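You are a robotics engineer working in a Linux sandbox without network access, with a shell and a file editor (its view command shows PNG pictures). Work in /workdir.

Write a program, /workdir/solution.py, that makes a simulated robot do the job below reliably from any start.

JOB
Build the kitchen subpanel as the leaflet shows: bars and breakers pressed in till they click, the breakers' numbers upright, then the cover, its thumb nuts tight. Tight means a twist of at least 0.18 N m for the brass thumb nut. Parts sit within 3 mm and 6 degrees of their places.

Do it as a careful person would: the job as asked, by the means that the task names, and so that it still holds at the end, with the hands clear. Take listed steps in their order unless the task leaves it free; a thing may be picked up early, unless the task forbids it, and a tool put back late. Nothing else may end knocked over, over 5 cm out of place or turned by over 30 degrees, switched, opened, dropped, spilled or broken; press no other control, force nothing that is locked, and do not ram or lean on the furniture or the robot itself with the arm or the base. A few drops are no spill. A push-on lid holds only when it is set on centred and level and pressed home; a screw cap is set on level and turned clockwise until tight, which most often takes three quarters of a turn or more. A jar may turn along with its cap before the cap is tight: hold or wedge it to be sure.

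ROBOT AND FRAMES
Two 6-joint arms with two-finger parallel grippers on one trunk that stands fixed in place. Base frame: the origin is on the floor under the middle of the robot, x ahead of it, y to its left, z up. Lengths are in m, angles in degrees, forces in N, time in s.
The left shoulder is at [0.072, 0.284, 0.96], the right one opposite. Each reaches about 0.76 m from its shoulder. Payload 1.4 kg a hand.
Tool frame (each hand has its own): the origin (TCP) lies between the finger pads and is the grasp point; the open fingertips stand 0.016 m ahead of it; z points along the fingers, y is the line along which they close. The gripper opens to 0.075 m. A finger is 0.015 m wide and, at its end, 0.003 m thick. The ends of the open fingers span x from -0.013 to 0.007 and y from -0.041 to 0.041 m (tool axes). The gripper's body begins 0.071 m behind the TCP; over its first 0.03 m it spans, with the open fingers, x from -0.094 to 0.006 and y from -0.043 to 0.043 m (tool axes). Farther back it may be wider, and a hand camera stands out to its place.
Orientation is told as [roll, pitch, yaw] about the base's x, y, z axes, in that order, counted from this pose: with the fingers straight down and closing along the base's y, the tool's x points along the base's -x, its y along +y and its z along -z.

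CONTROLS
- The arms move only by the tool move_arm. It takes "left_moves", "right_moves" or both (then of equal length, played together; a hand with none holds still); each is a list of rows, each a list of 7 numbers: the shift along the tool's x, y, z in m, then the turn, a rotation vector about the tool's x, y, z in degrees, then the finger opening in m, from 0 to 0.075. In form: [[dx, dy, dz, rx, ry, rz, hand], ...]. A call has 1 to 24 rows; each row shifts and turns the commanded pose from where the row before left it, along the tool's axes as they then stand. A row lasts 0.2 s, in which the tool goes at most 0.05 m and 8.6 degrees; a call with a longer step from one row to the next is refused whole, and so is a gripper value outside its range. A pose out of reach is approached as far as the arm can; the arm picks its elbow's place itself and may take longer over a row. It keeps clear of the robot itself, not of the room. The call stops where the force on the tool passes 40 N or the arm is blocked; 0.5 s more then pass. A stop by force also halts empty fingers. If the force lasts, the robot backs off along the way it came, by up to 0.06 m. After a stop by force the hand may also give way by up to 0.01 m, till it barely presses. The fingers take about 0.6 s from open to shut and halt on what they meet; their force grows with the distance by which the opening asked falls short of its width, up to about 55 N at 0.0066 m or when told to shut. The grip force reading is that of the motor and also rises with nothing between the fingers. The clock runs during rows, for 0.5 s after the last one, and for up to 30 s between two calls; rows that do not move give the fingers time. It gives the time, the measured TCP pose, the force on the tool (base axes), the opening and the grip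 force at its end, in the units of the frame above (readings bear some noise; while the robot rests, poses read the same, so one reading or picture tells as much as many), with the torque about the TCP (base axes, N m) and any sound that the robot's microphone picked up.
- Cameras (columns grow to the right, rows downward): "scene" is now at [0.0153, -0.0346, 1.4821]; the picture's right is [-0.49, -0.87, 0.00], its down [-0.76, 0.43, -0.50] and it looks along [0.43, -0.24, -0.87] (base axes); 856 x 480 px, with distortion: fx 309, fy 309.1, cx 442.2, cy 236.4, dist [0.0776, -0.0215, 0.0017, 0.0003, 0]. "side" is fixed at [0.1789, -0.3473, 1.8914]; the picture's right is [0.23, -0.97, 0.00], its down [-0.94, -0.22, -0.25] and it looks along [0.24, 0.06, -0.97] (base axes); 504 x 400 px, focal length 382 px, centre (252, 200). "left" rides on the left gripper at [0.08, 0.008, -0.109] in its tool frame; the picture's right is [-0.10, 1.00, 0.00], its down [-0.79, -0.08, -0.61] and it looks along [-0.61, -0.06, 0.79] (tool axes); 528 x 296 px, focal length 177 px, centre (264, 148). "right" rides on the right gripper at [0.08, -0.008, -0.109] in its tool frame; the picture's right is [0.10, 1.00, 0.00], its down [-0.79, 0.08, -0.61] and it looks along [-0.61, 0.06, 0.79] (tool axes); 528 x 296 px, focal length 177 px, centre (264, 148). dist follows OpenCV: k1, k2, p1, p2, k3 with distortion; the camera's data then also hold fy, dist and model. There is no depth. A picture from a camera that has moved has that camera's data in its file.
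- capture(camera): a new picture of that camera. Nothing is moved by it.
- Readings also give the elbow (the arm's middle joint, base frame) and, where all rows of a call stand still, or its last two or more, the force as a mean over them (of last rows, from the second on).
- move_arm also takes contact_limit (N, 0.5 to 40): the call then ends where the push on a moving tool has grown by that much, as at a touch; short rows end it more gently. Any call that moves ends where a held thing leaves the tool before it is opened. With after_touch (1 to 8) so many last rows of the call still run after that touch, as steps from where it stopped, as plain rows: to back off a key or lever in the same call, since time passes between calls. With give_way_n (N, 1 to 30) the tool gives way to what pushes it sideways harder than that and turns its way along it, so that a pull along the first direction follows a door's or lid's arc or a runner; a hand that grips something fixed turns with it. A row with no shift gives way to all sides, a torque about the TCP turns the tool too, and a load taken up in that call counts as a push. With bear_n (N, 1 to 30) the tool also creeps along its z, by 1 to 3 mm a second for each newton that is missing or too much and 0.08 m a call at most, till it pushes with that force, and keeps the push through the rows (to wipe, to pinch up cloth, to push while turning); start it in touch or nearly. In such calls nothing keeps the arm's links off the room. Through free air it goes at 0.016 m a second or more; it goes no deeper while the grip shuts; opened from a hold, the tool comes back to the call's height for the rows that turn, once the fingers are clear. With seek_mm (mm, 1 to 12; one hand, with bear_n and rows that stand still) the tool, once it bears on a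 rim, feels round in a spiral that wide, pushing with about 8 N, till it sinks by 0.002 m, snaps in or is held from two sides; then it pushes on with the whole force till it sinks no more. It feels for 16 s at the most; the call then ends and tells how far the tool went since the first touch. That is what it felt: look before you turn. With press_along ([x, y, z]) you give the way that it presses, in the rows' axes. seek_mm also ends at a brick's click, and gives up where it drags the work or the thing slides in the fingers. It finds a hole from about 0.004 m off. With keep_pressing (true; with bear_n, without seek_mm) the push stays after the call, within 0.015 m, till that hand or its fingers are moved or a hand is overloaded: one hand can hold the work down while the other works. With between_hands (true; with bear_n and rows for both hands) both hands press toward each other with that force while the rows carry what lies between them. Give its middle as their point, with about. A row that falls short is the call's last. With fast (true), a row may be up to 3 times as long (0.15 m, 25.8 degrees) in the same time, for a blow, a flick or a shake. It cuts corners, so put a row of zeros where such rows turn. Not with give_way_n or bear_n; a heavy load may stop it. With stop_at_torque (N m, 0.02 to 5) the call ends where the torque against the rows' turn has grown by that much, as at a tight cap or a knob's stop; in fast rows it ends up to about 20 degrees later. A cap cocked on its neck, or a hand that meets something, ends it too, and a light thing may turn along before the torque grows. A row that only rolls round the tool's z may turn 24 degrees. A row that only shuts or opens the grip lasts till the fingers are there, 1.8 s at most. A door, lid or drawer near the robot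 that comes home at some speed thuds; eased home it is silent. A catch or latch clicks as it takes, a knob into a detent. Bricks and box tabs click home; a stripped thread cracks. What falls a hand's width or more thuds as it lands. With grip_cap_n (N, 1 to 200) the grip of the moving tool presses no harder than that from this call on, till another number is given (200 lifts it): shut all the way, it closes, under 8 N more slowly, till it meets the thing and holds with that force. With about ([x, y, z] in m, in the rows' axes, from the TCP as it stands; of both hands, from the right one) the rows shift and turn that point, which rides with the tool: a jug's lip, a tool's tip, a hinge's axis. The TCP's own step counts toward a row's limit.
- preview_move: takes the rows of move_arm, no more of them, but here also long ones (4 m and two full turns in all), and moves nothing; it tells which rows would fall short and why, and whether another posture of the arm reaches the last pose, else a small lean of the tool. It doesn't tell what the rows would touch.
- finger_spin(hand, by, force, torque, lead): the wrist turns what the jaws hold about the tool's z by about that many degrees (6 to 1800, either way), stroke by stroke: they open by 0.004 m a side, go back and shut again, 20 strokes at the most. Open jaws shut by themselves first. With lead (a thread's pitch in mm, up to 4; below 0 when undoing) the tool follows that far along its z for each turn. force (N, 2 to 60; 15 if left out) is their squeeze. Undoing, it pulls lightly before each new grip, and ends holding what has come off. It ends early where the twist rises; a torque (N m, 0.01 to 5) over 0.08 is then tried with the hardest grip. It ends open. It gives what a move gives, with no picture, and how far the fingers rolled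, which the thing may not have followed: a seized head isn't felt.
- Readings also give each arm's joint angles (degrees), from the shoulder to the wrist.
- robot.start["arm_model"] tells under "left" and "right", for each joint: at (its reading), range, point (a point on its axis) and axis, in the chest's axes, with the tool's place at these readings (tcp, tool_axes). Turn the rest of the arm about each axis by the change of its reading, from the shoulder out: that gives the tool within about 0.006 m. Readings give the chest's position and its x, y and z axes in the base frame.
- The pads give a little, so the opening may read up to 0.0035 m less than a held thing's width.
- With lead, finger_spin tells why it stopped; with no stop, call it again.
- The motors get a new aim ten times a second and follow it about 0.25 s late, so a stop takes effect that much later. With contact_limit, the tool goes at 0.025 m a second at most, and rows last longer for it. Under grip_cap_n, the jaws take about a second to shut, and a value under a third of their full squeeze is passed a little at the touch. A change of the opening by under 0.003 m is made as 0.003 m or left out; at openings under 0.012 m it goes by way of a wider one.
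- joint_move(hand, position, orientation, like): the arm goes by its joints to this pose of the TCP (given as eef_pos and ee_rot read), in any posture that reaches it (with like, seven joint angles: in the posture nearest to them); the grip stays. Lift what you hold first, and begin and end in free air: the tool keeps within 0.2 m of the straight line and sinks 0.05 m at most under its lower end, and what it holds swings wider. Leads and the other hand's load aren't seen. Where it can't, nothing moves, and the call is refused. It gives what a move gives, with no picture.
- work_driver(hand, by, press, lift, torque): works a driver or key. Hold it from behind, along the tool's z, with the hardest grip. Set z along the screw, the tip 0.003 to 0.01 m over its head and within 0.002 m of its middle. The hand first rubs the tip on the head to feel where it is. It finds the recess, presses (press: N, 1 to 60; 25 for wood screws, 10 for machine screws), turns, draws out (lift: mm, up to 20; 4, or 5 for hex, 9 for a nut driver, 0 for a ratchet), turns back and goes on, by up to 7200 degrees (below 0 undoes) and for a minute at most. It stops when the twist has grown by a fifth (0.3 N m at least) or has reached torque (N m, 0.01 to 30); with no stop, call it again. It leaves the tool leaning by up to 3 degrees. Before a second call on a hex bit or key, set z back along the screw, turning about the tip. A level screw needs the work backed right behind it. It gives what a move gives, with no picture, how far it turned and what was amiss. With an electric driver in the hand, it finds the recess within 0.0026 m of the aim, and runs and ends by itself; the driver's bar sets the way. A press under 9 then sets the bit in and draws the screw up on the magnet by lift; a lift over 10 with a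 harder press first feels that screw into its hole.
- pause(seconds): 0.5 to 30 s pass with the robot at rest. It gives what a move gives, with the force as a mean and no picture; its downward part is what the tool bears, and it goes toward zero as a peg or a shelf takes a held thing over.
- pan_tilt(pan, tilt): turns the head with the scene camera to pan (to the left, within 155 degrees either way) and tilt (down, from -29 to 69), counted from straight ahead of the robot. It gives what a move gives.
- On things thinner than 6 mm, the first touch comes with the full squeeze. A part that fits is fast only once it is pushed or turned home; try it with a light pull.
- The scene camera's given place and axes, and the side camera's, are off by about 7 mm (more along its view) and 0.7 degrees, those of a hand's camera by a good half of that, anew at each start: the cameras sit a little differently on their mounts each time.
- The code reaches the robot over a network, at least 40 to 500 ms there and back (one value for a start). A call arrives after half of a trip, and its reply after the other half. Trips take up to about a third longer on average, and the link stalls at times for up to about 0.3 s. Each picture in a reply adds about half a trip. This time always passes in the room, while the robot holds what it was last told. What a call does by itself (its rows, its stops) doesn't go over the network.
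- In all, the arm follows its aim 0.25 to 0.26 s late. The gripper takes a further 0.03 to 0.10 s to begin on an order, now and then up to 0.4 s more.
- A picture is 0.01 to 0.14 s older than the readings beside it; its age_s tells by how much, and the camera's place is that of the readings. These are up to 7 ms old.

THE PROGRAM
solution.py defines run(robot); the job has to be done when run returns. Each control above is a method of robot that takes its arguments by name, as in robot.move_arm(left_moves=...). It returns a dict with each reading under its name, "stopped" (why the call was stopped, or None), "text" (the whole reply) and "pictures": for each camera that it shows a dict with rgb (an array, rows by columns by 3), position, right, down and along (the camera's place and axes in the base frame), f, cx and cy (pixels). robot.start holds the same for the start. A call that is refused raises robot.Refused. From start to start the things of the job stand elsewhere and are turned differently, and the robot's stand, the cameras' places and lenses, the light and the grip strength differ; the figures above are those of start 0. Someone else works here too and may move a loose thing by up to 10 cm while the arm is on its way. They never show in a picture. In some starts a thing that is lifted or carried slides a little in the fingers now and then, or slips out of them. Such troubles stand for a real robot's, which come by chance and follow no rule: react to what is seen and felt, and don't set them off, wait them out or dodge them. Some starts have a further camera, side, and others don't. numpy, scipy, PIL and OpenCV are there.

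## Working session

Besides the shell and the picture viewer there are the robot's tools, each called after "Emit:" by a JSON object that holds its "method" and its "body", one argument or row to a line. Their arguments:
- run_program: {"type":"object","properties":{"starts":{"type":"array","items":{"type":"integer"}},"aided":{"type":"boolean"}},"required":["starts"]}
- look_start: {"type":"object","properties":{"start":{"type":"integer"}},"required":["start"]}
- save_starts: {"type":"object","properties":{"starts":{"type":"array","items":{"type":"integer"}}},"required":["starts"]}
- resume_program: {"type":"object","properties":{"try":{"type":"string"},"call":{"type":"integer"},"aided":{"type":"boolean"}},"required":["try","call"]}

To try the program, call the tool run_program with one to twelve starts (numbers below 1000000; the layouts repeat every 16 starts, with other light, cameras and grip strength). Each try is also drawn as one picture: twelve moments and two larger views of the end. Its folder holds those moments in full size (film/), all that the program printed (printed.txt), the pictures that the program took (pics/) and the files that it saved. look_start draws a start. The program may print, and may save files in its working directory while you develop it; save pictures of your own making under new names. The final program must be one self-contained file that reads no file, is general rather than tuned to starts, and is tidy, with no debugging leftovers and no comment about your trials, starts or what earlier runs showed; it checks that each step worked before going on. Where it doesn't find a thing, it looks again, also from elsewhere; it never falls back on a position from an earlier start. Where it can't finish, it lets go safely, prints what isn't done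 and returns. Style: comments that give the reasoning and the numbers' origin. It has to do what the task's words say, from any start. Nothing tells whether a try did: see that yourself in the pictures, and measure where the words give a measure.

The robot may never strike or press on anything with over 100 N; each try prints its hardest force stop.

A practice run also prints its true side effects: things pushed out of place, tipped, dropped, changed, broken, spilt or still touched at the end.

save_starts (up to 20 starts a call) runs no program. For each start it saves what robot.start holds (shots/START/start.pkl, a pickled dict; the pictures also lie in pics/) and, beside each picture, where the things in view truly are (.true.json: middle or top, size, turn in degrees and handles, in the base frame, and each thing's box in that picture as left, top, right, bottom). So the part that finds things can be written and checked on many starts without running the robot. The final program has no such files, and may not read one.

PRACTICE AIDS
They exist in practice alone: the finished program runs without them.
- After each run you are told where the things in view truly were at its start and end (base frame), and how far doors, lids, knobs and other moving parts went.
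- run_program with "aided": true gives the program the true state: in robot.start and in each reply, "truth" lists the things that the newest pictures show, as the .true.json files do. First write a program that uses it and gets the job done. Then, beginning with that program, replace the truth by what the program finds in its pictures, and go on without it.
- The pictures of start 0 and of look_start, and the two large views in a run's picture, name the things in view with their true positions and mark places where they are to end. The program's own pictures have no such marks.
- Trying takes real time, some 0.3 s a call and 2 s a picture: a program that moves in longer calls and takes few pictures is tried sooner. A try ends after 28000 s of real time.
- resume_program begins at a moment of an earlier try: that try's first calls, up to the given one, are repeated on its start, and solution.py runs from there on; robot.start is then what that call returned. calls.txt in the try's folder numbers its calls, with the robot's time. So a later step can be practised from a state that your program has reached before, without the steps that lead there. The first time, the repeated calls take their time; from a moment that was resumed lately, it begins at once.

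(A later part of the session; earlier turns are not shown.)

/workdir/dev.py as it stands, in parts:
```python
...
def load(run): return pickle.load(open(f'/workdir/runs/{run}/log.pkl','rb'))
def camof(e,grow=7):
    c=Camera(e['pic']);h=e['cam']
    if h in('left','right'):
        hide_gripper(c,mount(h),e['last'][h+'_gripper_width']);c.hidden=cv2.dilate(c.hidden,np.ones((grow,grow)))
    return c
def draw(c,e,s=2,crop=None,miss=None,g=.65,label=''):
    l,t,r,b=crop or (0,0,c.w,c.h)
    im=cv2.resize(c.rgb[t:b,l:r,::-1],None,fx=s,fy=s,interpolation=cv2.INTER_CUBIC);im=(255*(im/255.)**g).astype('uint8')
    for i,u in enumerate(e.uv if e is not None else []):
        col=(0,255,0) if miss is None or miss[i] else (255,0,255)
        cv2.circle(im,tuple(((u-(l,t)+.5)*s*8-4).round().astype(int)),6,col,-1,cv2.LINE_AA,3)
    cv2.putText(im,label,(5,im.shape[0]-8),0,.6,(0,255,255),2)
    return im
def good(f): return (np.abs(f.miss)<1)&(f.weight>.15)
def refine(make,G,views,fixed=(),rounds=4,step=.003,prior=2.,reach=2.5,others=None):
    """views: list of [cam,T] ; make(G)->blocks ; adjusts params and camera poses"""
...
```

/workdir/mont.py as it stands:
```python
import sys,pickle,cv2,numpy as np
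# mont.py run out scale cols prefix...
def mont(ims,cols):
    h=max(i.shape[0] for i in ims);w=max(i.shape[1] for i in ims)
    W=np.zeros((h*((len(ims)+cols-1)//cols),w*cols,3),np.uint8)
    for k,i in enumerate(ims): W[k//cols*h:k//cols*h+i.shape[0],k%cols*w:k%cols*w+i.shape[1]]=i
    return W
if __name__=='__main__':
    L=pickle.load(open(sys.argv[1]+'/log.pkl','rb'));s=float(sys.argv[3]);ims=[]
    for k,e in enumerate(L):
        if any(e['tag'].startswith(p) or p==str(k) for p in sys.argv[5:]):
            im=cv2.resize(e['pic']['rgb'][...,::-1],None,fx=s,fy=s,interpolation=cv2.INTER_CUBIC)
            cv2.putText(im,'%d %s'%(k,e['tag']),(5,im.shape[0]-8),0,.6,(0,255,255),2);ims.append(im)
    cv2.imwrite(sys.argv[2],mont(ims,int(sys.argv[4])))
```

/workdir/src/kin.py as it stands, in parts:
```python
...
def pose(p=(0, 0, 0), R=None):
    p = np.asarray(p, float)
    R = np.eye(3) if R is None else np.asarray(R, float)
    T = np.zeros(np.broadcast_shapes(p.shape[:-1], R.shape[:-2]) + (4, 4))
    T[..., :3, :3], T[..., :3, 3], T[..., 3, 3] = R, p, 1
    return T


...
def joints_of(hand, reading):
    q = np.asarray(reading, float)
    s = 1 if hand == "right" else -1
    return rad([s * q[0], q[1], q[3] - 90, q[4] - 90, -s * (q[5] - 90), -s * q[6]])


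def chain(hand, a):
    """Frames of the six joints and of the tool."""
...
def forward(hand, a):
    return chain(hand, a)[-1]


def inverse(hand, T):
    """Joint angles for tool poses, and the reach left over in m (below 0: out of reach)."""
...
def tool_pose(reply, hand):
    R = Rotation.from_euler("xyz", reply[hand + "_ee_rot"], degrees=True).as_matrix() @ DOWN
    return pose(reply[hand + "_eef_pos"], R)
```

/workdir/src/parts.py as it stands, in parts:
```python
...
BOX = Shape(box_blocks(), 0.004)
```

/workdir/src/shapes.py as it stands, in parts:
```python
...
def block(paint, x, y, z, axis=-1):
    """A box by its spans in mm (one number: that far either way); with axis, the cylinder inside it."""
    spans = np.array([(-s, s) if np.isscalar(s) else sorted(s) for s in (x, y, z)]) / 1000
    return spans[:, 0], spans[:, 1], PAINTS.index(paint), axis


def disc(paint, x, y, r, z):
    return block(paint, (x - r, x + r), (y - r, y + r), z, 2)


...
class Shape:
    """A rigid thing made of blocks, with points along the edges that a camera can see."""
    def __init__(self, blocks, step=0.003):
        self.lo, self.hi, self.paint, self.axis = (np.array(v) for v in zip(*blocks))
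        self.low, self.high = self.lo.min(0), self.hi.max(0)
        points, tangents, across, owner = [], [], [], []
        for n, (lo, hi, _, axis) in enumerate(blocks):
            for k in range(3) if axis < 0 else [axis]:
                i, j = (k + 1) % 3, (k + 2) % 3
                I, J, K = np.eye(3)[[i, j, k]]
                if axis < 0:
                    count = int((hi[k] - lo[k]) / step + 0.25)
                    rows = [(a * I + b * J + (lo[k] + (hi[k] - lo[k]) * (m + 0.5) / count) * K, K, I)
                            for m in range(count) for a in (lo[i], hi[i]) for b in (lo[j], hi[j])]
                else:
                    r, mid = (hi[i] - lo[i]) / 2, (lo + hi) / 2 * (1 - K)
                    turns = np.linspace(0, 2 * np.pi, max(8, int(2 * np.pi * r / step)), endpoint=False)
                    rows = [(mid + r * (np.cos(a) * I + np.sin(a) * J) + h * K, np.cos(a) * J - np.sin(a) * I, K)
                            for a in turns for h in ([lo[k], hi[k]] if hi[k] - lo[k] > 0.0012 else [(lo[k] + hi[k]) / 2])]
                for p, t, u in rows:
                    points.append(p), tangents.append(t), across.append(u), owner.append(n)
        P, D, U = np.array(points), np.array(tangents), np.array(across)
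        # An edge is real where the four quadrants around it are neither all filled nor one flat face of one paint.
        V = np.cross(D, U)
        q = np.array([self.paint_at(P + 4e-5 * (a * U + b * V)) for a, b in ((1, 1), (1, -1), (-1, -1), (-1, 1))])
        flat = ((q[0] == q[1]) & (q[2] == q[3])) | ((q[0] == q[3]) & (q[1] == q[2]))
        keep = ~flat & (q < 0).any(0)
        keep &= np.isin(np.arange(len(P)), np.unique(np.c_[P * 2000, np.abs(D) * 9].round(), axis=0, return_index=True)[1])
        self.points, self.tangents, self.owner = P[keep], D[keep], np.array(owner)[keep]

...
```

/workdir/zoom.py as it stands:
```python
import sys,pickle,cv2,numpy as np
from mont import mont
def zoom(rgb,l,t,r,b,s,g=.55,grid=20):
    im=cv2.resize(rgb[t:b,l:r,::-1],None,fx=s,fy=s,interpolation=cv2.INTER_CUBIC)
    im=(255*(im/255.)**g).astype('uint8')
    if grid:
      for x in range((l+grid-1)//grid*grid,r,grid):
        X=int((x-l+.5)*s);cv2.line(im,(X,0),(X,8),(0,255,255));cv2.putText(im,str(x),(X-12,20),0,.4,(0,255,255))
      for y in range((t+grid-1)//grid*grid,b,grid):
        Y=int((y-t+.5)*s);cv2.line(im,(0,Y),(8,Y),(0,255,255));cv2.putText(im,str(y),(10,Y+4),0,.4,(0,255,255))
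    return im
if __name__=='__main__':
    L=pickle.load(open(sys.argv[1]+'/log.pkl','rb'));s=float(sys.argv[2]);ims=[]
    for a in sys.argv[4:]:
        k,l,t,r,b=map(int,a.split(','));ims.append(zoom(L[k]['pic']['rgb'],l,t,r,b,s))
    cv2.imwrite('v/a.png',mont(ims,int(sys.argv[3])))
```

```bash
cd /workdir && cat > t1.py <<'E'
from dev import *
L=load('008_start0')
def jac(h,a):
    F=chain(h,a);p=F[-1][:3,3];ax=[F[k][:3,i] for k,i in enumerate((2,1,1,1,0,2))]
    return np.array([np.r_[np.cross(w,p-F[k][:3,3]),w] for k,w in enumerate(ax)]).T
for h in('left',):
  pc=None
  for e in L:
    r=e['r'];q=joints_of(h,r[h+'_joint angles']);c=e['C'][h]
    tau=jac(h,q).T@np.r_[r[h+'_ft_force'],r[h+'_torque']]
    print(e['tag'][:4],e['n'],e['still'],np.degrees(c-pc).round(1) if pc is not None else '',np.degrees(c-q).round(2),tau.round(2));pc=c
E
python t1.py
```

```text
jm 0 0  [ 0.2 -0.5  0.3 -0.1 -0.1  0. ] [-0.32 -0.36 -1.14 -0.71 -0.17  0.08]
rand 1 2 [ 0.1  0.1  0.  -0.2  0.1  0.1] [-0.05 -0.48  0.35 -0.2   0.04  0.17] [-0.05 -0.27 -0.51 -0.23  0.01  0.05]
rand 3 0 [-0.3 -0.2 -0.2  0.4 -0.1 -0.2] [-0.09 -0.57  0.01  0.24 -0.08 -0.12] [ 0.24  0.07 -0.02 -0.1   0.18 -0.09]
rand 6 0 [-2.4 -1.8  0.  -0.7  0.2  0.3] [-0.21 -0.79  0.13 -0.22  0.01  0.12] [ 0.3   0.31  0.58  0.25  0.15 -0.08]
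rand 3 0 [ 1.4 -2.2  0.6  0.7 -3.3 -1.9] [ 0.51 -0.72  0.62  0.17 -0.57 -0.61] [-0.09 -0.57 -1.46 -0.92 -0.06  0.11]
rand 3 0 [ 1.4  4.3 -0.4 -0.4  3.2  1.6] [ 0.39  0.33  0.05 -0.02  0.31  0.12] [-0.27  0.23  1.31  1.01 -0.17 -0.01]
rand 6 2 [-0.1 -0.  -0.4 -0.3 -0.  -0.1] [ 0.32  0.11 -0.19 -0.24  0.28  0.01] [-0.19  0.23  0.72  0.47 -0.14  0.06]
rand 1 0 [-0.8  0.6  0.6  1.3 -0.4 -1.3] [-0.21  0.35  0.45  0.2  -0.05 -0.18] [ 0.26 -0.23 -0.04  0.12  0.12  0.03]
rand 5 0 [ 3.   0.9 -1.9 -0.9  1.5  2.7] [ 0.21  0.7  -0.9  -0.2   0.21  0.37] [-0.29  0.47  0.96  0.51 -0.18  0.  ]
rand 6 0 [-2.2 -1.7  1.4  0.1 -1.2 -1. ] [-0.52 -0.9   0.49 -0.15 -0.1  -0.07] [ 0.23 -0.28 -1.07 -0.76  0.18 -0.09]
rand 1 0 [ 0.7 -0.  -0.1  0.   0.   0.2] [ 0.   -0.64  0.32 -0.14  0.12  0.14] [ 0.03  0.42  0.43 -0.    0.09 -0.03]
rand 3 2 [ 0.8 -1.5 -2.2  0.6  2.6 -1.3] [ 0.32 -0.52 -0.37 -0.08  0.35 -0.4 ] [-0.18  0.19 -0.01 -0.18 -0.14  0.08]
rand 8 0 [-2.5  2.2  2.  -2.7 -3.3 -1.4] [-0.21  0.29  0.26 -0.41 -0.4  -0.28] [ 0.16 -0.4  -0.32  0.06  0.07  0.01]
rand 1 0 [ 1.1 -0.8  0.4  2.2  0.8  2.2] [ 0.28 -0.36  0.17  0.66  0.34  0.53] [-0.17 -0.2  -1.07 -0.85 -0.12  0.02]
rand 3 0 [-0.5  0.1 -0.8 -0.1  0.3  0.1] [-0.27 -0.24 -0.76  0.3   0.46  0.21] [ 0.14  0.23  0.51  0.27  0.08 -0.05]
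rand 6 0 [-0.1 -0.2  0.8  0.1 -0.4  0.3] [-0.29 -0.33  0.03  0.01  0.07  0.47] [ 0.08  0.22 -0.03 -0.2   0.04 -0.02]
rand 3 2 [ 1.8  0.5 -2.3  7.1  2.2 -3. ] [ 0.23  0.2  -0.23 -0.02  0.3  -0.35] [-0.03  0.43  0.88  0.37 -0.08  0.03]
rand 3 0 [-1.1 -0.8  2.3 -7.4 -2.   2.9] [-0.46 -0.61  0.71 -0.64 -0.13  0.73] [ 0.33 -0.1  -0.42 -0.27  0.26 -0.1 ]
rand 6 0 [-0.4  0.4 -0.5  1.  -0.6 -0.1] [-0.17 -0.11 -0.21 -0.05 -0.19 -0.02] [-0.17 -0.18 -0.82 -0.55 -0.01 -0.04]
rand 1 0 [-0.2 -0.2  0.2 -0.7  0.1  0.9] [-0.24 -0.21 -0.03 -0.14 -0.19  0.35] [ 0.29 -0.3  -0.86 -0.49  0.23 -0.11]
rand 5 0 [-2.4 -1.7  1.2  0.9 -0.7 -5.8] [-0.16 -0.56  0.4   0.01 -0.2  -0.55] [ 0.05  0.03 -0.6  -0.62  0.01  0.07]
rand 6 2 [ 2.9  1.8 -0.9 -1.2  1.3  5. ] [ 0.11  0.67 -0.57 -0.24  0.37  0.71] [-0.09  0.    0.62  0.58 -0.07 -0.01]
rand 1 0 [ 0.1 -0.3  0.2  0.1 -0.6  0.1] [ 0.1   0.3  -0.33 -0.09 -0.05  0.33] [-0.06  0.08  0.35  0.21 -0.08  0.01]
rand 3 0 [-0.1 -1.1 -0.2  0.1  1.2 -0.9] [-0.06 -0.36 -0.47 -0.05  0.4  -0.41] [-0.26 -0.08 -0.35 -0.3  -0.19  0.06]
rand 8 0 [ 2.1  1.3 -4.5  1.6  1.2 -0.2] [ 0.25  0.2  -0.25  0.07  0.14  0.08] [ 0.06  0.83  1.93  1.08 -0.03  0.01]
rand 1 0 [-2.4  0.1  4.3 -1.4 -2.1  1.2] [-0.31  0.27  0.37 -0.35 -0.38  0.42] [ 0.27  0.14  0.2   0.05  0.23 -0.12]
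rand 3 2 [-0.  -0.  -0.1 -0.4  0.  -0.2] [-0.34  0.24  0.31 -0.28 -0.24  0.28] [ 0.02 -0.12 -0.2  -0.05  0.03  0.04]
rand 6 0 [-0.4 -0.7 -0.2  0.2 -1.5  0.1] [-0.33 -0.41  0.03 -0.01 -0.3   0.36] [-0.09 -0.27 -1.63 -1.18  0.03 -0.04]
rand 3 0 [ 0.1 -1.8 -1.9 -0.4  0.1  2.4] [-0.26 -0.11 -1.   -0.17 -0.    0.55] [-0.03  0.36  0.14 -0.13  0.02 -0.05]
rand 3 0 [ 0.6  2.9  2.   0.5  1.1 -2.3] [ 0.07  0.64  0.06 -0.06  0.34 -0.41] [-0.26 -0.38 -0.66 -0.27 -0.19  0.08]
rand 6 0 [-0.3  0.1  0.3 -0.7  0.5  0.1] [-0.12  0.35 -0.   -0.07  0.54  0.07] [ 0.21 -0.27 -0.51 -0.22  0.08 -0.03]
rand 1 2 [ 0.9  0.7 -0.7  0.6 -0.3  1. ] [-0.03  0.41 -0.54  0.25  0.24  0.59] [ 0.09  0.36  0.84  0.44  0.06 -0.07]
rand 5 0 [-2.   2.3 -2.7 -2.9  1.3  1.4] [-0.24  0.43 -0.49 -0.7   0.19  0.45] [ 0.33  0.46  1.18  0.77  0.13 -0.05]
rand 6 0 [ 1.2 -3.4  3.4  3.2 -1.2 -2.7] [ 0.26 -0.53  0.29  0.27 -0.31 -0.31] [-0.04 -0.2  -1.2  -1.    0.04 -0.02]
rand 1 0 [ 0.2  0.1 -0.3  0.1 -0.6 -0.1] [ 0.38 -0.41 -0.05  0.3  -0.55 -0.42] [-0.2   0.02 -0.11 -0.19 -0.11  0.04]
rand 3 0 [ 1.1 -1.1 -1.9  0.5 -0.6 -0.1] [ 0.18 -0.3  -0.68  0.17 -0.2  -0.13] [-0.38  0.18 -0.79 -0.89 -0.2   0.11]
rand 8 2 [-1.5  1.1  1.8  0.8  2.  -0.5] [-0.35  0.14  0.19  0.14  0.18 -0.17] [0.13 0.13 0.3  0.11 0.01 0.06]
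back 4 0 [ 0.3 -0.1  0.5 -1.5 -0.8  0.9] [ 0.   0.   0.2 -0.4 -0.4  0.3] [-0.04 -0.48 -0.78 -0.3   0.02 -0.05]
ramp 1 0 [0.2 0.2 0.2 0.2 0.2 0.2] [-0.05  0.15  0.05 -0.15 -0.25  0.45] [-0.05 -0.05 -0.21 -0.15 -0.01 -0.02]
ramp 1 0 [0.2 0.2 0.2 0.2 0.2 0.2] [ 0.   0.3 -0.3  0.1 -0.1  0.5] [-0.27 -0.11 -0.1   0.   -0.1  -0.04]
ramp 1 0 [0.2 0.1 0.2 0.2 0.1 0.1] [ 0.15  0.45 -0.15  0.15 -0.05  0.55] [ 0.04 -0.15 -0.16 -0.01  0.03  0.  ]
ramp 1 0 [0.2 0.2 0.2 0.2 0.2 0.2] [ 0.3  0.6 -0.3  0.3  0.   0.2] [-0.15 -0.2  -0.3  -0.1  -0.08  0.  ]
ramp 1 0 [0.2 0.2 0.2 0.2 0.2 0.2] [ 0.05  0.25 -0.25  0.15  0.15  0.35] [-0.39 -0.09 -0.9  -0.73 -0.23  0.01]
ramp 1 0 [0.2 0.1 0.2 0.2 0.1 0.1] [ 0.1  0.3 -0.1 -0.   0.4  0.5] [-0.24 -0.28 -0.56 -0.29 -0.14  0.04]
ramp 1 0 [0.2 0.2 0.2 0.2 0.2 0.2] [0.15 0.45 0.05 0.15 0.25 0.25] [ 0.06 -0.49 -0.7  -0.23  0.04 -0.07]
ramp 1 0 [0.2 0.2 0.2 0.2 0.2 0.2] [0.1 0.5 0.1 0.2 0.2 0.5] [-0.35 -0.32 -0.38 -0.08 -0.29  0.08]
ramp 1 0 [0.2 0.2 0.2 0.2 0.2 0.2] [ 0.05  0.45  0.25 -0.05  0.25  0.35] [-0.26 -0.34 -0.06  0.23 -0.16 -0.01]
ramp 1 0 [0.2 0.2 0.2 0.2 0.2 0.2] [0.1 0.6 0.  0.1 0.2 0.5] [-0.29 -0.24 -0.21 -0.03 -0.15 -0.02]
ramp 1 0 [-0.2 -0.2 -0.2 -0.2 -0.2 -0.2] [-0.05  0.25 -0.25  0.15  0.15  0.35] [-0.33 -0.37 -1.31 -0.82 -0.17  0.07]
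ramp 1 0 [-0.2 -0.2 -0.2 -0.2 -0.2 -0.2] [ 0.   0.1 -0.3  0.  -0.   0.2] [ 0.06  0.73  1.9   1.04  0.06 -0.07]
ramp 1 0 [-0.2 -0.2 -0.2 -0.2 -0.2 -0.2] [-0.05 -0.05 -0.45 -0.05 -0.15  0.05] [-0.03  0.46  1.01  0.51 -0.03 -0.05]
ramp 1 0 [-0.2 -0.2 -0.2 -0.2 -0.2 -0.2] [-0.3 -0.2 -0.5 -0.2 -0.3  0.1] [0.07 0.58 1.21 0.62 0.   0.04]
ramp 1 0 [-0.2 -0.2 -0.2 -0.2 -0.2 -0.2] [-0.35 -0.35 -0.65 -0.15 -0.15  0.05] [-0.17  0.74  1.04  0.31 -0.11  0.09]
ramp 1 0 [-0.2 -0.2 -0.2 -0.2 -0.2 -0.2] [-0.4 -0.4 -0.7 -0.1 -0.3 -0.1] [ 0.24  0.33  0.47  0.12  0.14 -0.01]
ramp 1 0 [-0.2 -0.2 -0.2 -0.2 -0.2 -0.2] [-0.45 -0.45 -0.75 -0.15 -0.05  0.05] [-0.04  0.22  0.51  0.29 -0.03  0.06]
ramp 1 0 [-0.2 -0.2 -0.2 -0.2 -0.2 -0.2] [-0.3 -0.5 -0.4 -0.3 -0.3 -0.1] [ 0.22 -0.04 -0.72 -0.6   0.09  0.02]
ramp 1 0 [-0.2 -0.2 -0.2 -0.2 -0.2 -0.2] [-0.25 -0.55 -0.25 -0.35 -0.35 -0.25] [ 0.24  0.3   0.14 -0.11  0.12  0.02]
ramp 1 0 [-0.2 -0.2 -0.2 -0.2 -0.2 -0.2] [-0.1 -0.7 -0.4 -0.4 -0.5 -0.2] [ 0.16  0.56  0.73  0.21  0.12 -0.03]
ramp 1 0 [-0.2 -0.2 -0.2 -0.2 -0.2 -0.2] [-0.25 -0.75 -0.45 -0.35 -0.35 -0.35] [ 0.17  0.41  0.57  0.2   0.15 -0.06]
ramp 1 0 [-0.2 -0.2 -0.2 -0.2 -0.2 -0.2] [-0.4 -0.8 -0.2 -0.4 -0.1 -0.2] [0.11 0.81 0.88 0.08 0.05 0.01]
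ramp 1 0 [-0.2 -0.2 -0.2 -0.2 -0.2 -0.2] [-0.35 -0.75 -0.15 -0.35 -0.35 -0.05] [ 0.26 -0.2  -1.34 -1.03  0.17 -0.08]
ramp 1 0 [-0.2 -0.2 -0.2 -0.2 -0.2 -0.2] [-0.2 -0.6 -0.2 -0.4 -0.4 -0. ] [ 0.39  0.5   0.89  0.44  0.2  -0.  ]
```

```bash
cd /workdir && cat > t1.py <<'E'
from dev import *
L=load('008_start0')
import matplotlib
E
python t1.py 2>&1 | tail -1; cat > t1.py <<'E'
from dev import *
L=load('008_start0')
for h in('left','right'):
  pq=None
  for e in L[37:]:
    r=e['r'];q=joints_of(h,r[h+'_joint angles']);c=e['C'][h];T=tool_pose(r,h);q2=inverse(h,T)[0];D=T[:3,3]-forward(h,c)[:3,3]
    if pq is not None: print(e['tag'][:4],np.degrees(q2-pq).round(2),np.degrees(c-q2).round(2),np.degrees(q-q2).round(2),(D*1e3).round(1))
    pq=q2
  break
E
python t1.py
```

```text
ModuleNotFoundError: No module named 'matplotlib'
ramp [ 0.17 -0.02  0.28 -0.06  0.01  0.03] [-0.03  0.15  0.12 -0.22 -0.28  0.42] [ 0.02  0.    0.07 -0.07 -0.03 -0.03] [-1.   1.   1.2]
ramp [ 0.08  0.03  0.49 -0.12  0.03  0.11] [ 0.04  0.28 -0.22  0.05 -0.16  0.46] [ 0.04 -0.02  0.08 -0.05 -0.06 -0.04] [-1.   0.3  0.3]
ramp [ 0.01 -0.07  0.18 -0.01 -0.   -0.01] [ 0.18  0.5  -0.25  0.2  -0.01  0.62] [ 0.03  0.05 -0.1   0.05  0.04  0.07] [-0.3 -0.5  1.2]
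ramp [-0.03  0.07  0.21  0.03  0.15  0.61] [ 0.36  0.58 -0.31  0.33 -0.01  0.16] [ 0.06 -0.02 -0.01  0.03 -0.01 -0.04] [ 0.4 -1.6  1.3]
ramp [ 0.39  0.43  0.16  0.31 -0.    0.01] [ 0.12  0.3  -0.32  0.17  0.15  0.3 ] [ 0.07  0.05 -0.07  0.02 -0.   -0.05] [-0.4 -1.  -0. ]
ramp [ 0.12  0.14 -0.06  0.32 -0.03 -0.12] [ 0.14  0.31 -0.1  -0.01  0.33  0.56] [ 0.04  0.01 -0.   -0.01 -0.07  0.06] [-0.1 -1.4  0.9]
ramp [ 0.2  -0.03  0.08 -0.04  0.19  0.39] [ 0.09  0.49 -0.03  0.18  0.29  0.33] [-0.06  0.04 -0.08  0.03  0.04  0.08] [ 0.7 -0.8  2.1]
ramp [0.18 0.14 0.08 0.09 0.3  0.02] [0.06 0.5  0.04 0.25 0.14 0.45] [-0.04  0.   -0.06  0.05 -0.06 -0.05] [1.  0.  2.5]
ramp [0.09 0.21 0.02 0.37 0.05 0.3 ] [0.12 0.44 0.17 0.02 0.24 0.3 ] [ 0.07 -0.01 -0.08  0.07 -0.01 -0.05] [ 1.  -0.7  2.8]
ramp [ 0.16 -0.03  0.41  0.02  0.18 -0.06] [ 0.11  0.62 -0.09  0.15  0.2   0.51] [ 0.01  0.02 -0.09  0.05  0.    0.01] [ 0.3 -0.7  2.4]
ramp [-0.01  0.25 -0.09 -0.15 -0.1   0.01] [-0.03  0.22 -0.15  0.16  0.15  0.35] [ 0.02 -0.03  0.1   0.01  0.    0.  ] [-0.  -0.   0.4]
ramp [-0.16  0.    0.07 -0.07 -0.01 -0.04] [-0.02  0.07 -0.36  0.07  0.01  0.24] [-0.02 -0.03 -0.06  0.07  0.01  0.04] [-1.3 -0.2 -1.3]
ramp [-0.07 -0.03 -0.04 -0.03 -0.   -0.03] [-0.1  -0.05 -0.48 -0.04 -0.14  0.12] [-0.05 -0.   -0.03  0.01  0.01  0.07] [-2.4  0.2 -2.4]
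ramp [ 0.02  0.01 -0.08 -0.04 -0.02 -0.12] [-0.28 -0.21 -0.55 -0.15 -0.26  0.09] [ 0.02 -0.01 -0.05  0.05  0.04 -0.01] [-3.4  1.  -3.5]
ramp [-0.02 -0.01  0.02 -0.21 -0.31 -0.08] [-0.4  -0.35 -0.71 -0.1  -0.1   0.02] [-0.05  0.   -0.06  0.05  0.05 -0.03] [-3.8  1.  -4.8]
ramp [-0.14 -0.05 -0.12 -0.12  0.11  0.04] [-0.41 -0.45 -0.74 -0.12 -0.36 -0.17] [-0.01 -0.05 -0.04 -0.02 -0.06 -0.07] [-4.2  1.6 -5.5]
ramp [-0.08 -0.14 -0.21 -0.06 -0.48 -0.41] [-0.49 -0.45 -0.68 -0.22 -0.03  0.1 ] [-0.04 -0.    0.07 -0.07  0.02  0.05] [-4.2  1.2 -5.3]
ramp [-0.33 -0.07 -0.43 -0.1   0.11  0.03] [-0.31 -0.53 -0.4  -0.27 -0.29 -0.08] [-0.01 -0.03 -0.    0.03  0.01  0.02] [-3.1  1.3 -4.4]
ramp [-0.15 -0.16 -0.2  -0.14 -0.09  0.05] [-0.31 -0.52 -0.35 -0.28 -0.35 -0.28] [-0.06  0.03 -0.1   0.07 -0.   -0.03] [-3.   1.4 -4.2]
ramp [-0.33  0.08 -0.24  0.05  0.06 -0.17] [-0.13 -0.75 -0.27 -0.48 -0.56 -0.26] [-0.03 -0.05  0.13 -0.08 -0.06 -0.06] [-3.2  1.  -4.9]
ramp [ 0.02 -0.17 -0.01 -0.22 -0.3  -0.02] [-0.3  -0.74 -0.41 -0.41 -0.41 -0.39] [-0.05  0.01  0.04 -0.06 -0.06 -0.04] [-3.5  1.3 -5.5]
ramp [-0.11 -0.07 -0.37 -0.16 -0.37 -0.28] [-0.34 -0.82 -0.18 -0.4  -0.19 -0.26] [ 0.06 -0.02  0.02  0.   -0.09 -0.06] [-2.5  1.3 -4.9]
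ramp [-0.2  -0.28 -0.15 -0.17  0.02 -0.29] [-0.29 -0.68 -0.19 -0.38 -0.36 -0.12] [ 0.06  0.07 -0.04 -0.03 -0.01 -0.07] [-2.6  1.7 -4.3]
ramp [-0.23 -0.22 -0.06 -0.22 -0.1  -0.35] [-0.21 -0.62 -0.28 -0.31 -0.41  0.08] [-0.01 -0.02 -0.08  0.09 -0.01  0.08] [-2.6  1.5 -4.4]
```

```bash
cd /workdir && python zoom.py runs/006_start15 3.2 3 14,170,0,350,130 15,170,0,350,130 16,170,0,350,130 17,170,0,350,130 18,170,0,350,130 && cp v/a.png v/b.png && python mont.py runs/006_start15 v/a.png 1.6 2 cover 4 && python -c "
import json
t=json.load(open('shots/15/pics/000_scene.true.json'))
for a in t['things']:
  if 'breaker' not in a['name']: print(a['name'],a['centre'],a['yaw'],a['tilt'])
import collections,glob
C=collections.Counter()
for s in range(16):
  seen={}
  for f in glob.glob(f'shots/{s}/pics/*.true.json'):
    for a in json.load(open(f))['things']: seen[tuple(a['centre'])]=a
  for a in seen.values(): C[(a['name'].split()[-1],a['tilt'],round(a['foot_top_z'][1]-.73,3))]+=1
print(sorted(C.items()))
"; grep -n "bar\|nut\|cover" runs/006_start15/solution.py
```

```text
grey subpanel cover [0.582, 0.294, 0.74] 8.0 0
short neutral bar [0.413, 0.103, 0.742] -87.0 0
short neutral bar [0.426, 0.017, 0.742] -91.0 0
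long brass ground bar [0.332, -0.037, 0.737] 85.0 90
brass thumb nut [0.368, 0.131, 0.738] -152.0 0
brass thumb nut [0.339, 0.186, 0.738] -59.0 0
brass thumb nut [0.391, -0.058, 0.738] -131.0 0
[(('bar', 0, 0.024), 16), (('bar', 90, 0.014), 32), (('breaker', 0, 0.069), 21), (('breaker', 90, 0.025), 109), (('breaker', 90, 0.05), 14), (('cover', 0, 0.02), 16), (('nut', 0, 0.015), 48)]
24:    for i,e in enumerate([(-.03,0,.25),(-.15,0,.15),(-.05,.15,.15)]): v(c,c+e,.80,'cover%d'%i)
26:    for i,e in enumerate([(0,0,.14),(-.1,0,.08),(0,.12,.1)]): v(c,c+e,.80,'bar%d'%i)
28:    for i,e in enumerate([(0,0,.1),(-.1,0,.06)]): v(c,c+e,.755,'nut%d'%i,px=(264,100))
```

View /workdir/v/b.png

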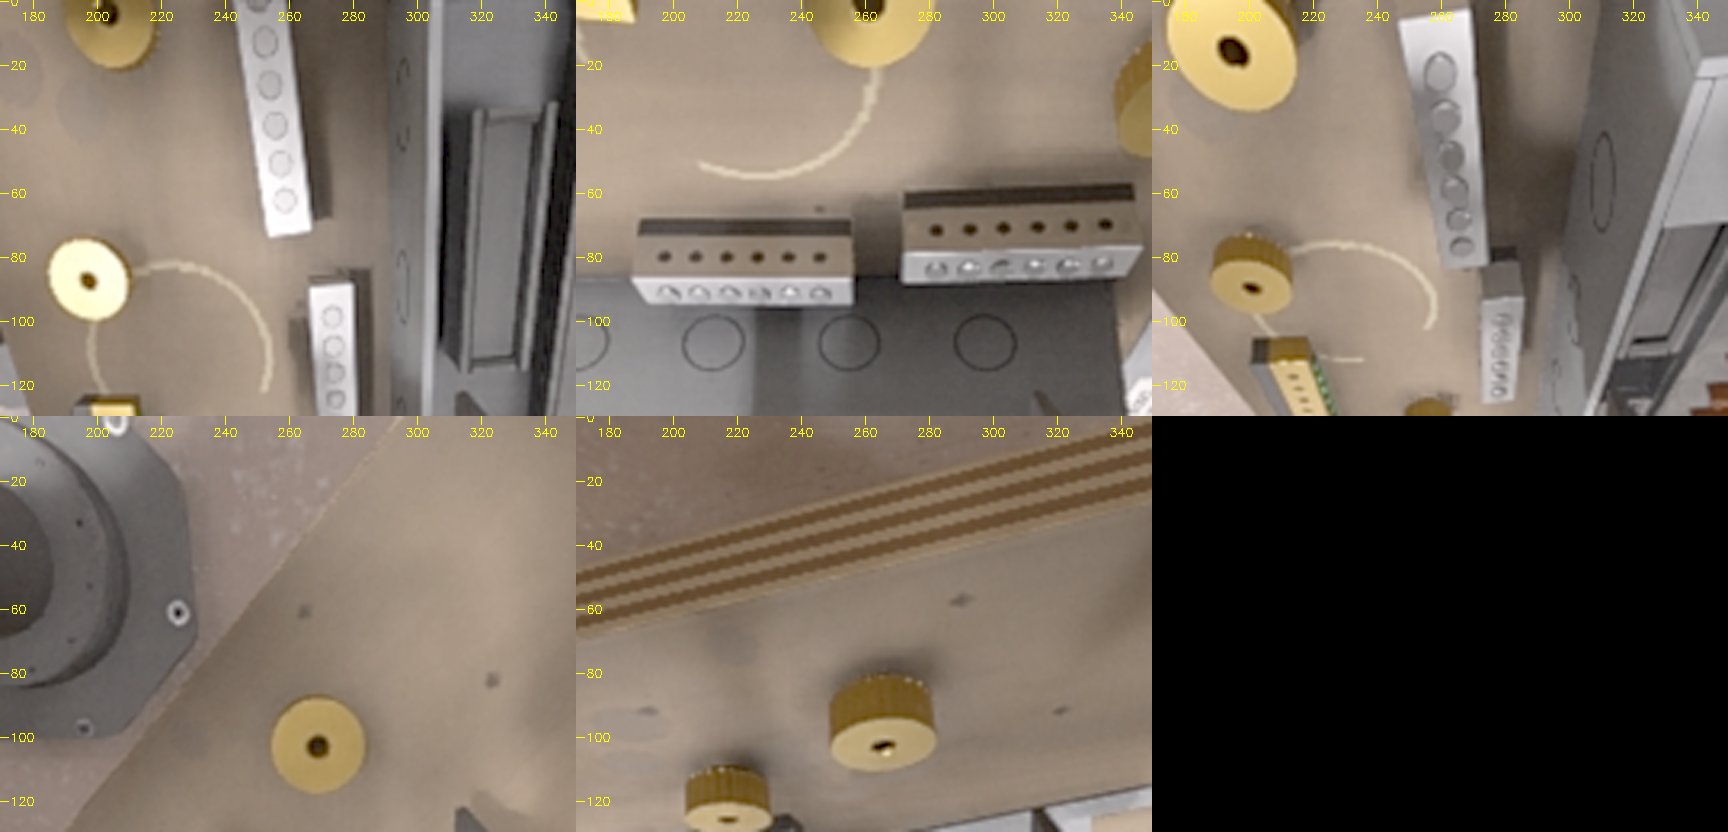

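View /workdir/v/a.png

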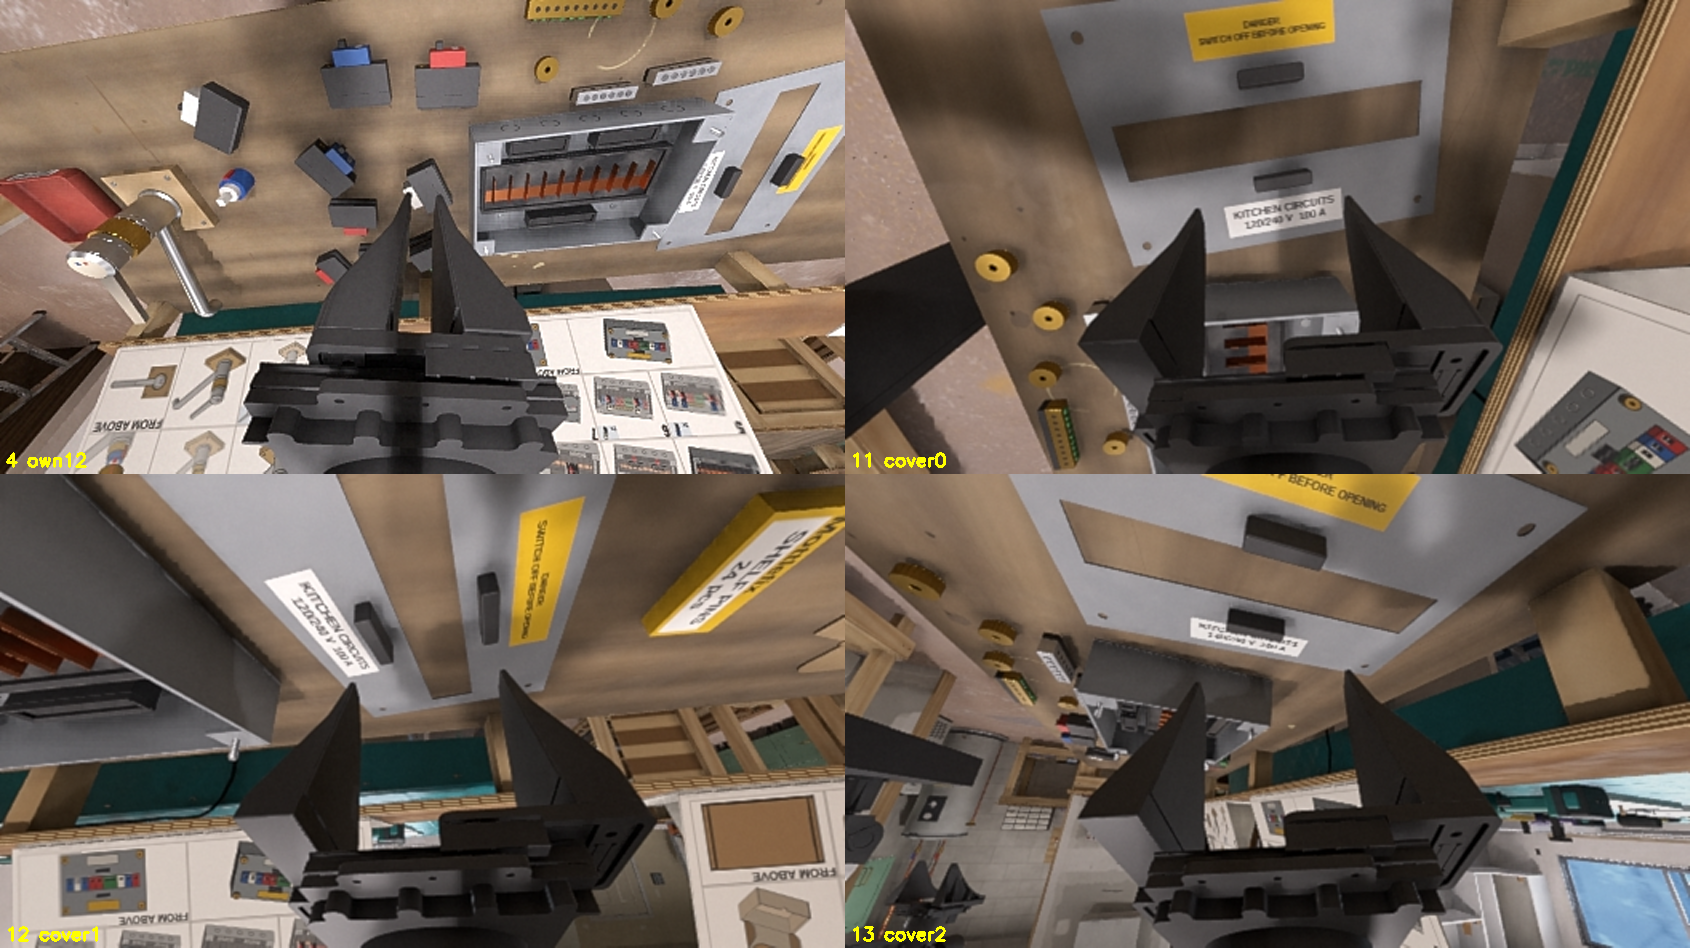

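```bash
cd /workdir && python - <<'E'
import re
s=open('src/shapes.py').read()
s=s.replace("else [(lo[k] + hi[k]) / 2])]","else [hi[k]])]")
open('src/shapes.py','w').write(s)
E
cat > t1.py <<'E'
from dev import *
from parts import box_blocks
L=load('006_start15')
print([ (k,e['tag']) for k,e in enumerate(L) if e['truth']][:3])
G=dict(X=100,Y=150,t=2,wx=22,wy=129,hx=82,hy=132,hr=4.5,k0=34,k1=43,ky=22,kz=20,y0=50,y1=85,yy=50,w0=50,w1=84,wy2=50)
def cov(p):
    g=type('g',(),p)
    B=[block('steel',(s*g.wx,s*g.X),g.Y,(0,g.t)) for s in(-1,1)]+[block('steel',g.wx,(s*g.wy,s*g.Y),(0,g.t)) for s in(-1,1)]
    B+=[block('body',(s*g.k0,s*g.k1),g.ky,(g.t,g.kz)) for s in(-1,1)]
    B+=[block('yellow',(g.y0,g.y1),g.yy,(g.t,g.t+.1)),block('white',(-g.w0,-g.w1),g.wy2,(g.t,g.t+.1))]
    return B+[disc('bench',a*g.hx,b*g.hy,g.hr,(g.t,g.t+.1)) for a in(-1,1) for b in(-1,1)]
T=pose((.582,.294,.73),rot(2,rad(98)));S=Shape(cov(G));views=[]
for k in (11,12,13):
    c=camof(L[k],5);f=Fit(c,[(S,T)],[0],[],np.diag([.006]*3+[.03]*3),.73);print(f.share,f.x);views.append([c,T])
G=refine(cov,G,views,fixed=('X','Y','t'),rounds=10,step=.002,reach=5,prior=3)
S=Shape(cov(G));ims=[]
for c,T in views:
    f=Fit(c,[(S,T)],[0],[],np.diag([.002]*3+[.01]*3),.73,wide=False);ims.append(draw(c,f.edges,2.5,(80,0,480,180),good(f)))
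B=dict(L=35,W=7,f=8,H=23,w=7,l=35)
def bar(p):
    g=type('g',(),p)
    return [block('black',g.W,g.L,(0,g.f)),block('tin',g.w,g.l,(g.f,g.H))]
S=Shape(bar(B));T1=pose((.413,.103,.73),rot(2,rad(3)));T2=pose((.426,.017,.73),rot(2,rad(-1)));views=[]
for k in (14,15,16):
    c=camof(L[k],5);f=Fit(c,[(S,T1),(S,T2),(BOX,pose((.551,.001,.73)))],[0,1,2],[2],np.diag([.006]*3+[.03]*3+[.004,.004,1e-5,1e-5,1e-5,.03]),.73);print(f.share,f.x[6:])
    import copy
    views+=[[c,T1],[copy.copy(c),T2]]
B=refine(bar,B,views,fixed=('L','l'),rounds=8,step=.0015);S=Shape(bar(B),.002)
for c,T in views[2:4]:
    f=Fit(c,[(S,T)],[0],[],np.diag([.002]*3+[.01]*3),.73,wide=False);ims.append(draw(c,f.edges,5,(170,30,370,120),good(f)))
cv2.imwrite('v/a.png',mont(ims[:4],2))
E
python t1.py
```

```text
[]
[0.6272] [-0.0051 -0.0035 -0.0007 -0.0165  0.0118 -0.0205]
[0.6278] [-0.0023  0.0032  0.0024  0.0098 -0.0053 -0.0277]
[0.6631] [-0.0045 -0.0003 -0.0019 -0.0195  0.0122 -0.0187]
0.8650126214182071 {'X': 100, 'Y': 150, 't': 2, 'wx': 22.32, 'wy': 128.71, 'hx': 81.88, 'hy': 131.66, 'hr': 3.75, 'k0': 34.58, 'k1': 45.55, 'ky': 24.51, 'kz': 18.99, 'y0': 58.06, 'y1': 87.91, 'yy': 55.04, 'w0': 57.81, 'w1': 88.32, 'wy2': 55.31}
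{'hx': 0.28, 'hy': 0.31, 'hr': 0.2, 'kz': 0.15, 'yy': 0.16, 'w1': 0.16, 'wy2': 0.19}
[0.8894 0.9113 0.6619] [-0.0018 -0.0017 -0.      0.      0.     -0.0066]
[0.8016 0.8366 0.5791] [-0.0017 -0.0003 -0.      0.      0.     -0.0073]
[0.8197 0.6905 0.5679] [-0.0017 -0.0021 -0.      0.     -0.     -0.0061]
0.8315972319119669 {'L': 35, 'W': 6.89, 'f': 7.17, 'H': 23.32, 'w': 7.12, 'l': 35}
{'W': 0.4, 'f': 0.22, 'H': 0.41}
```

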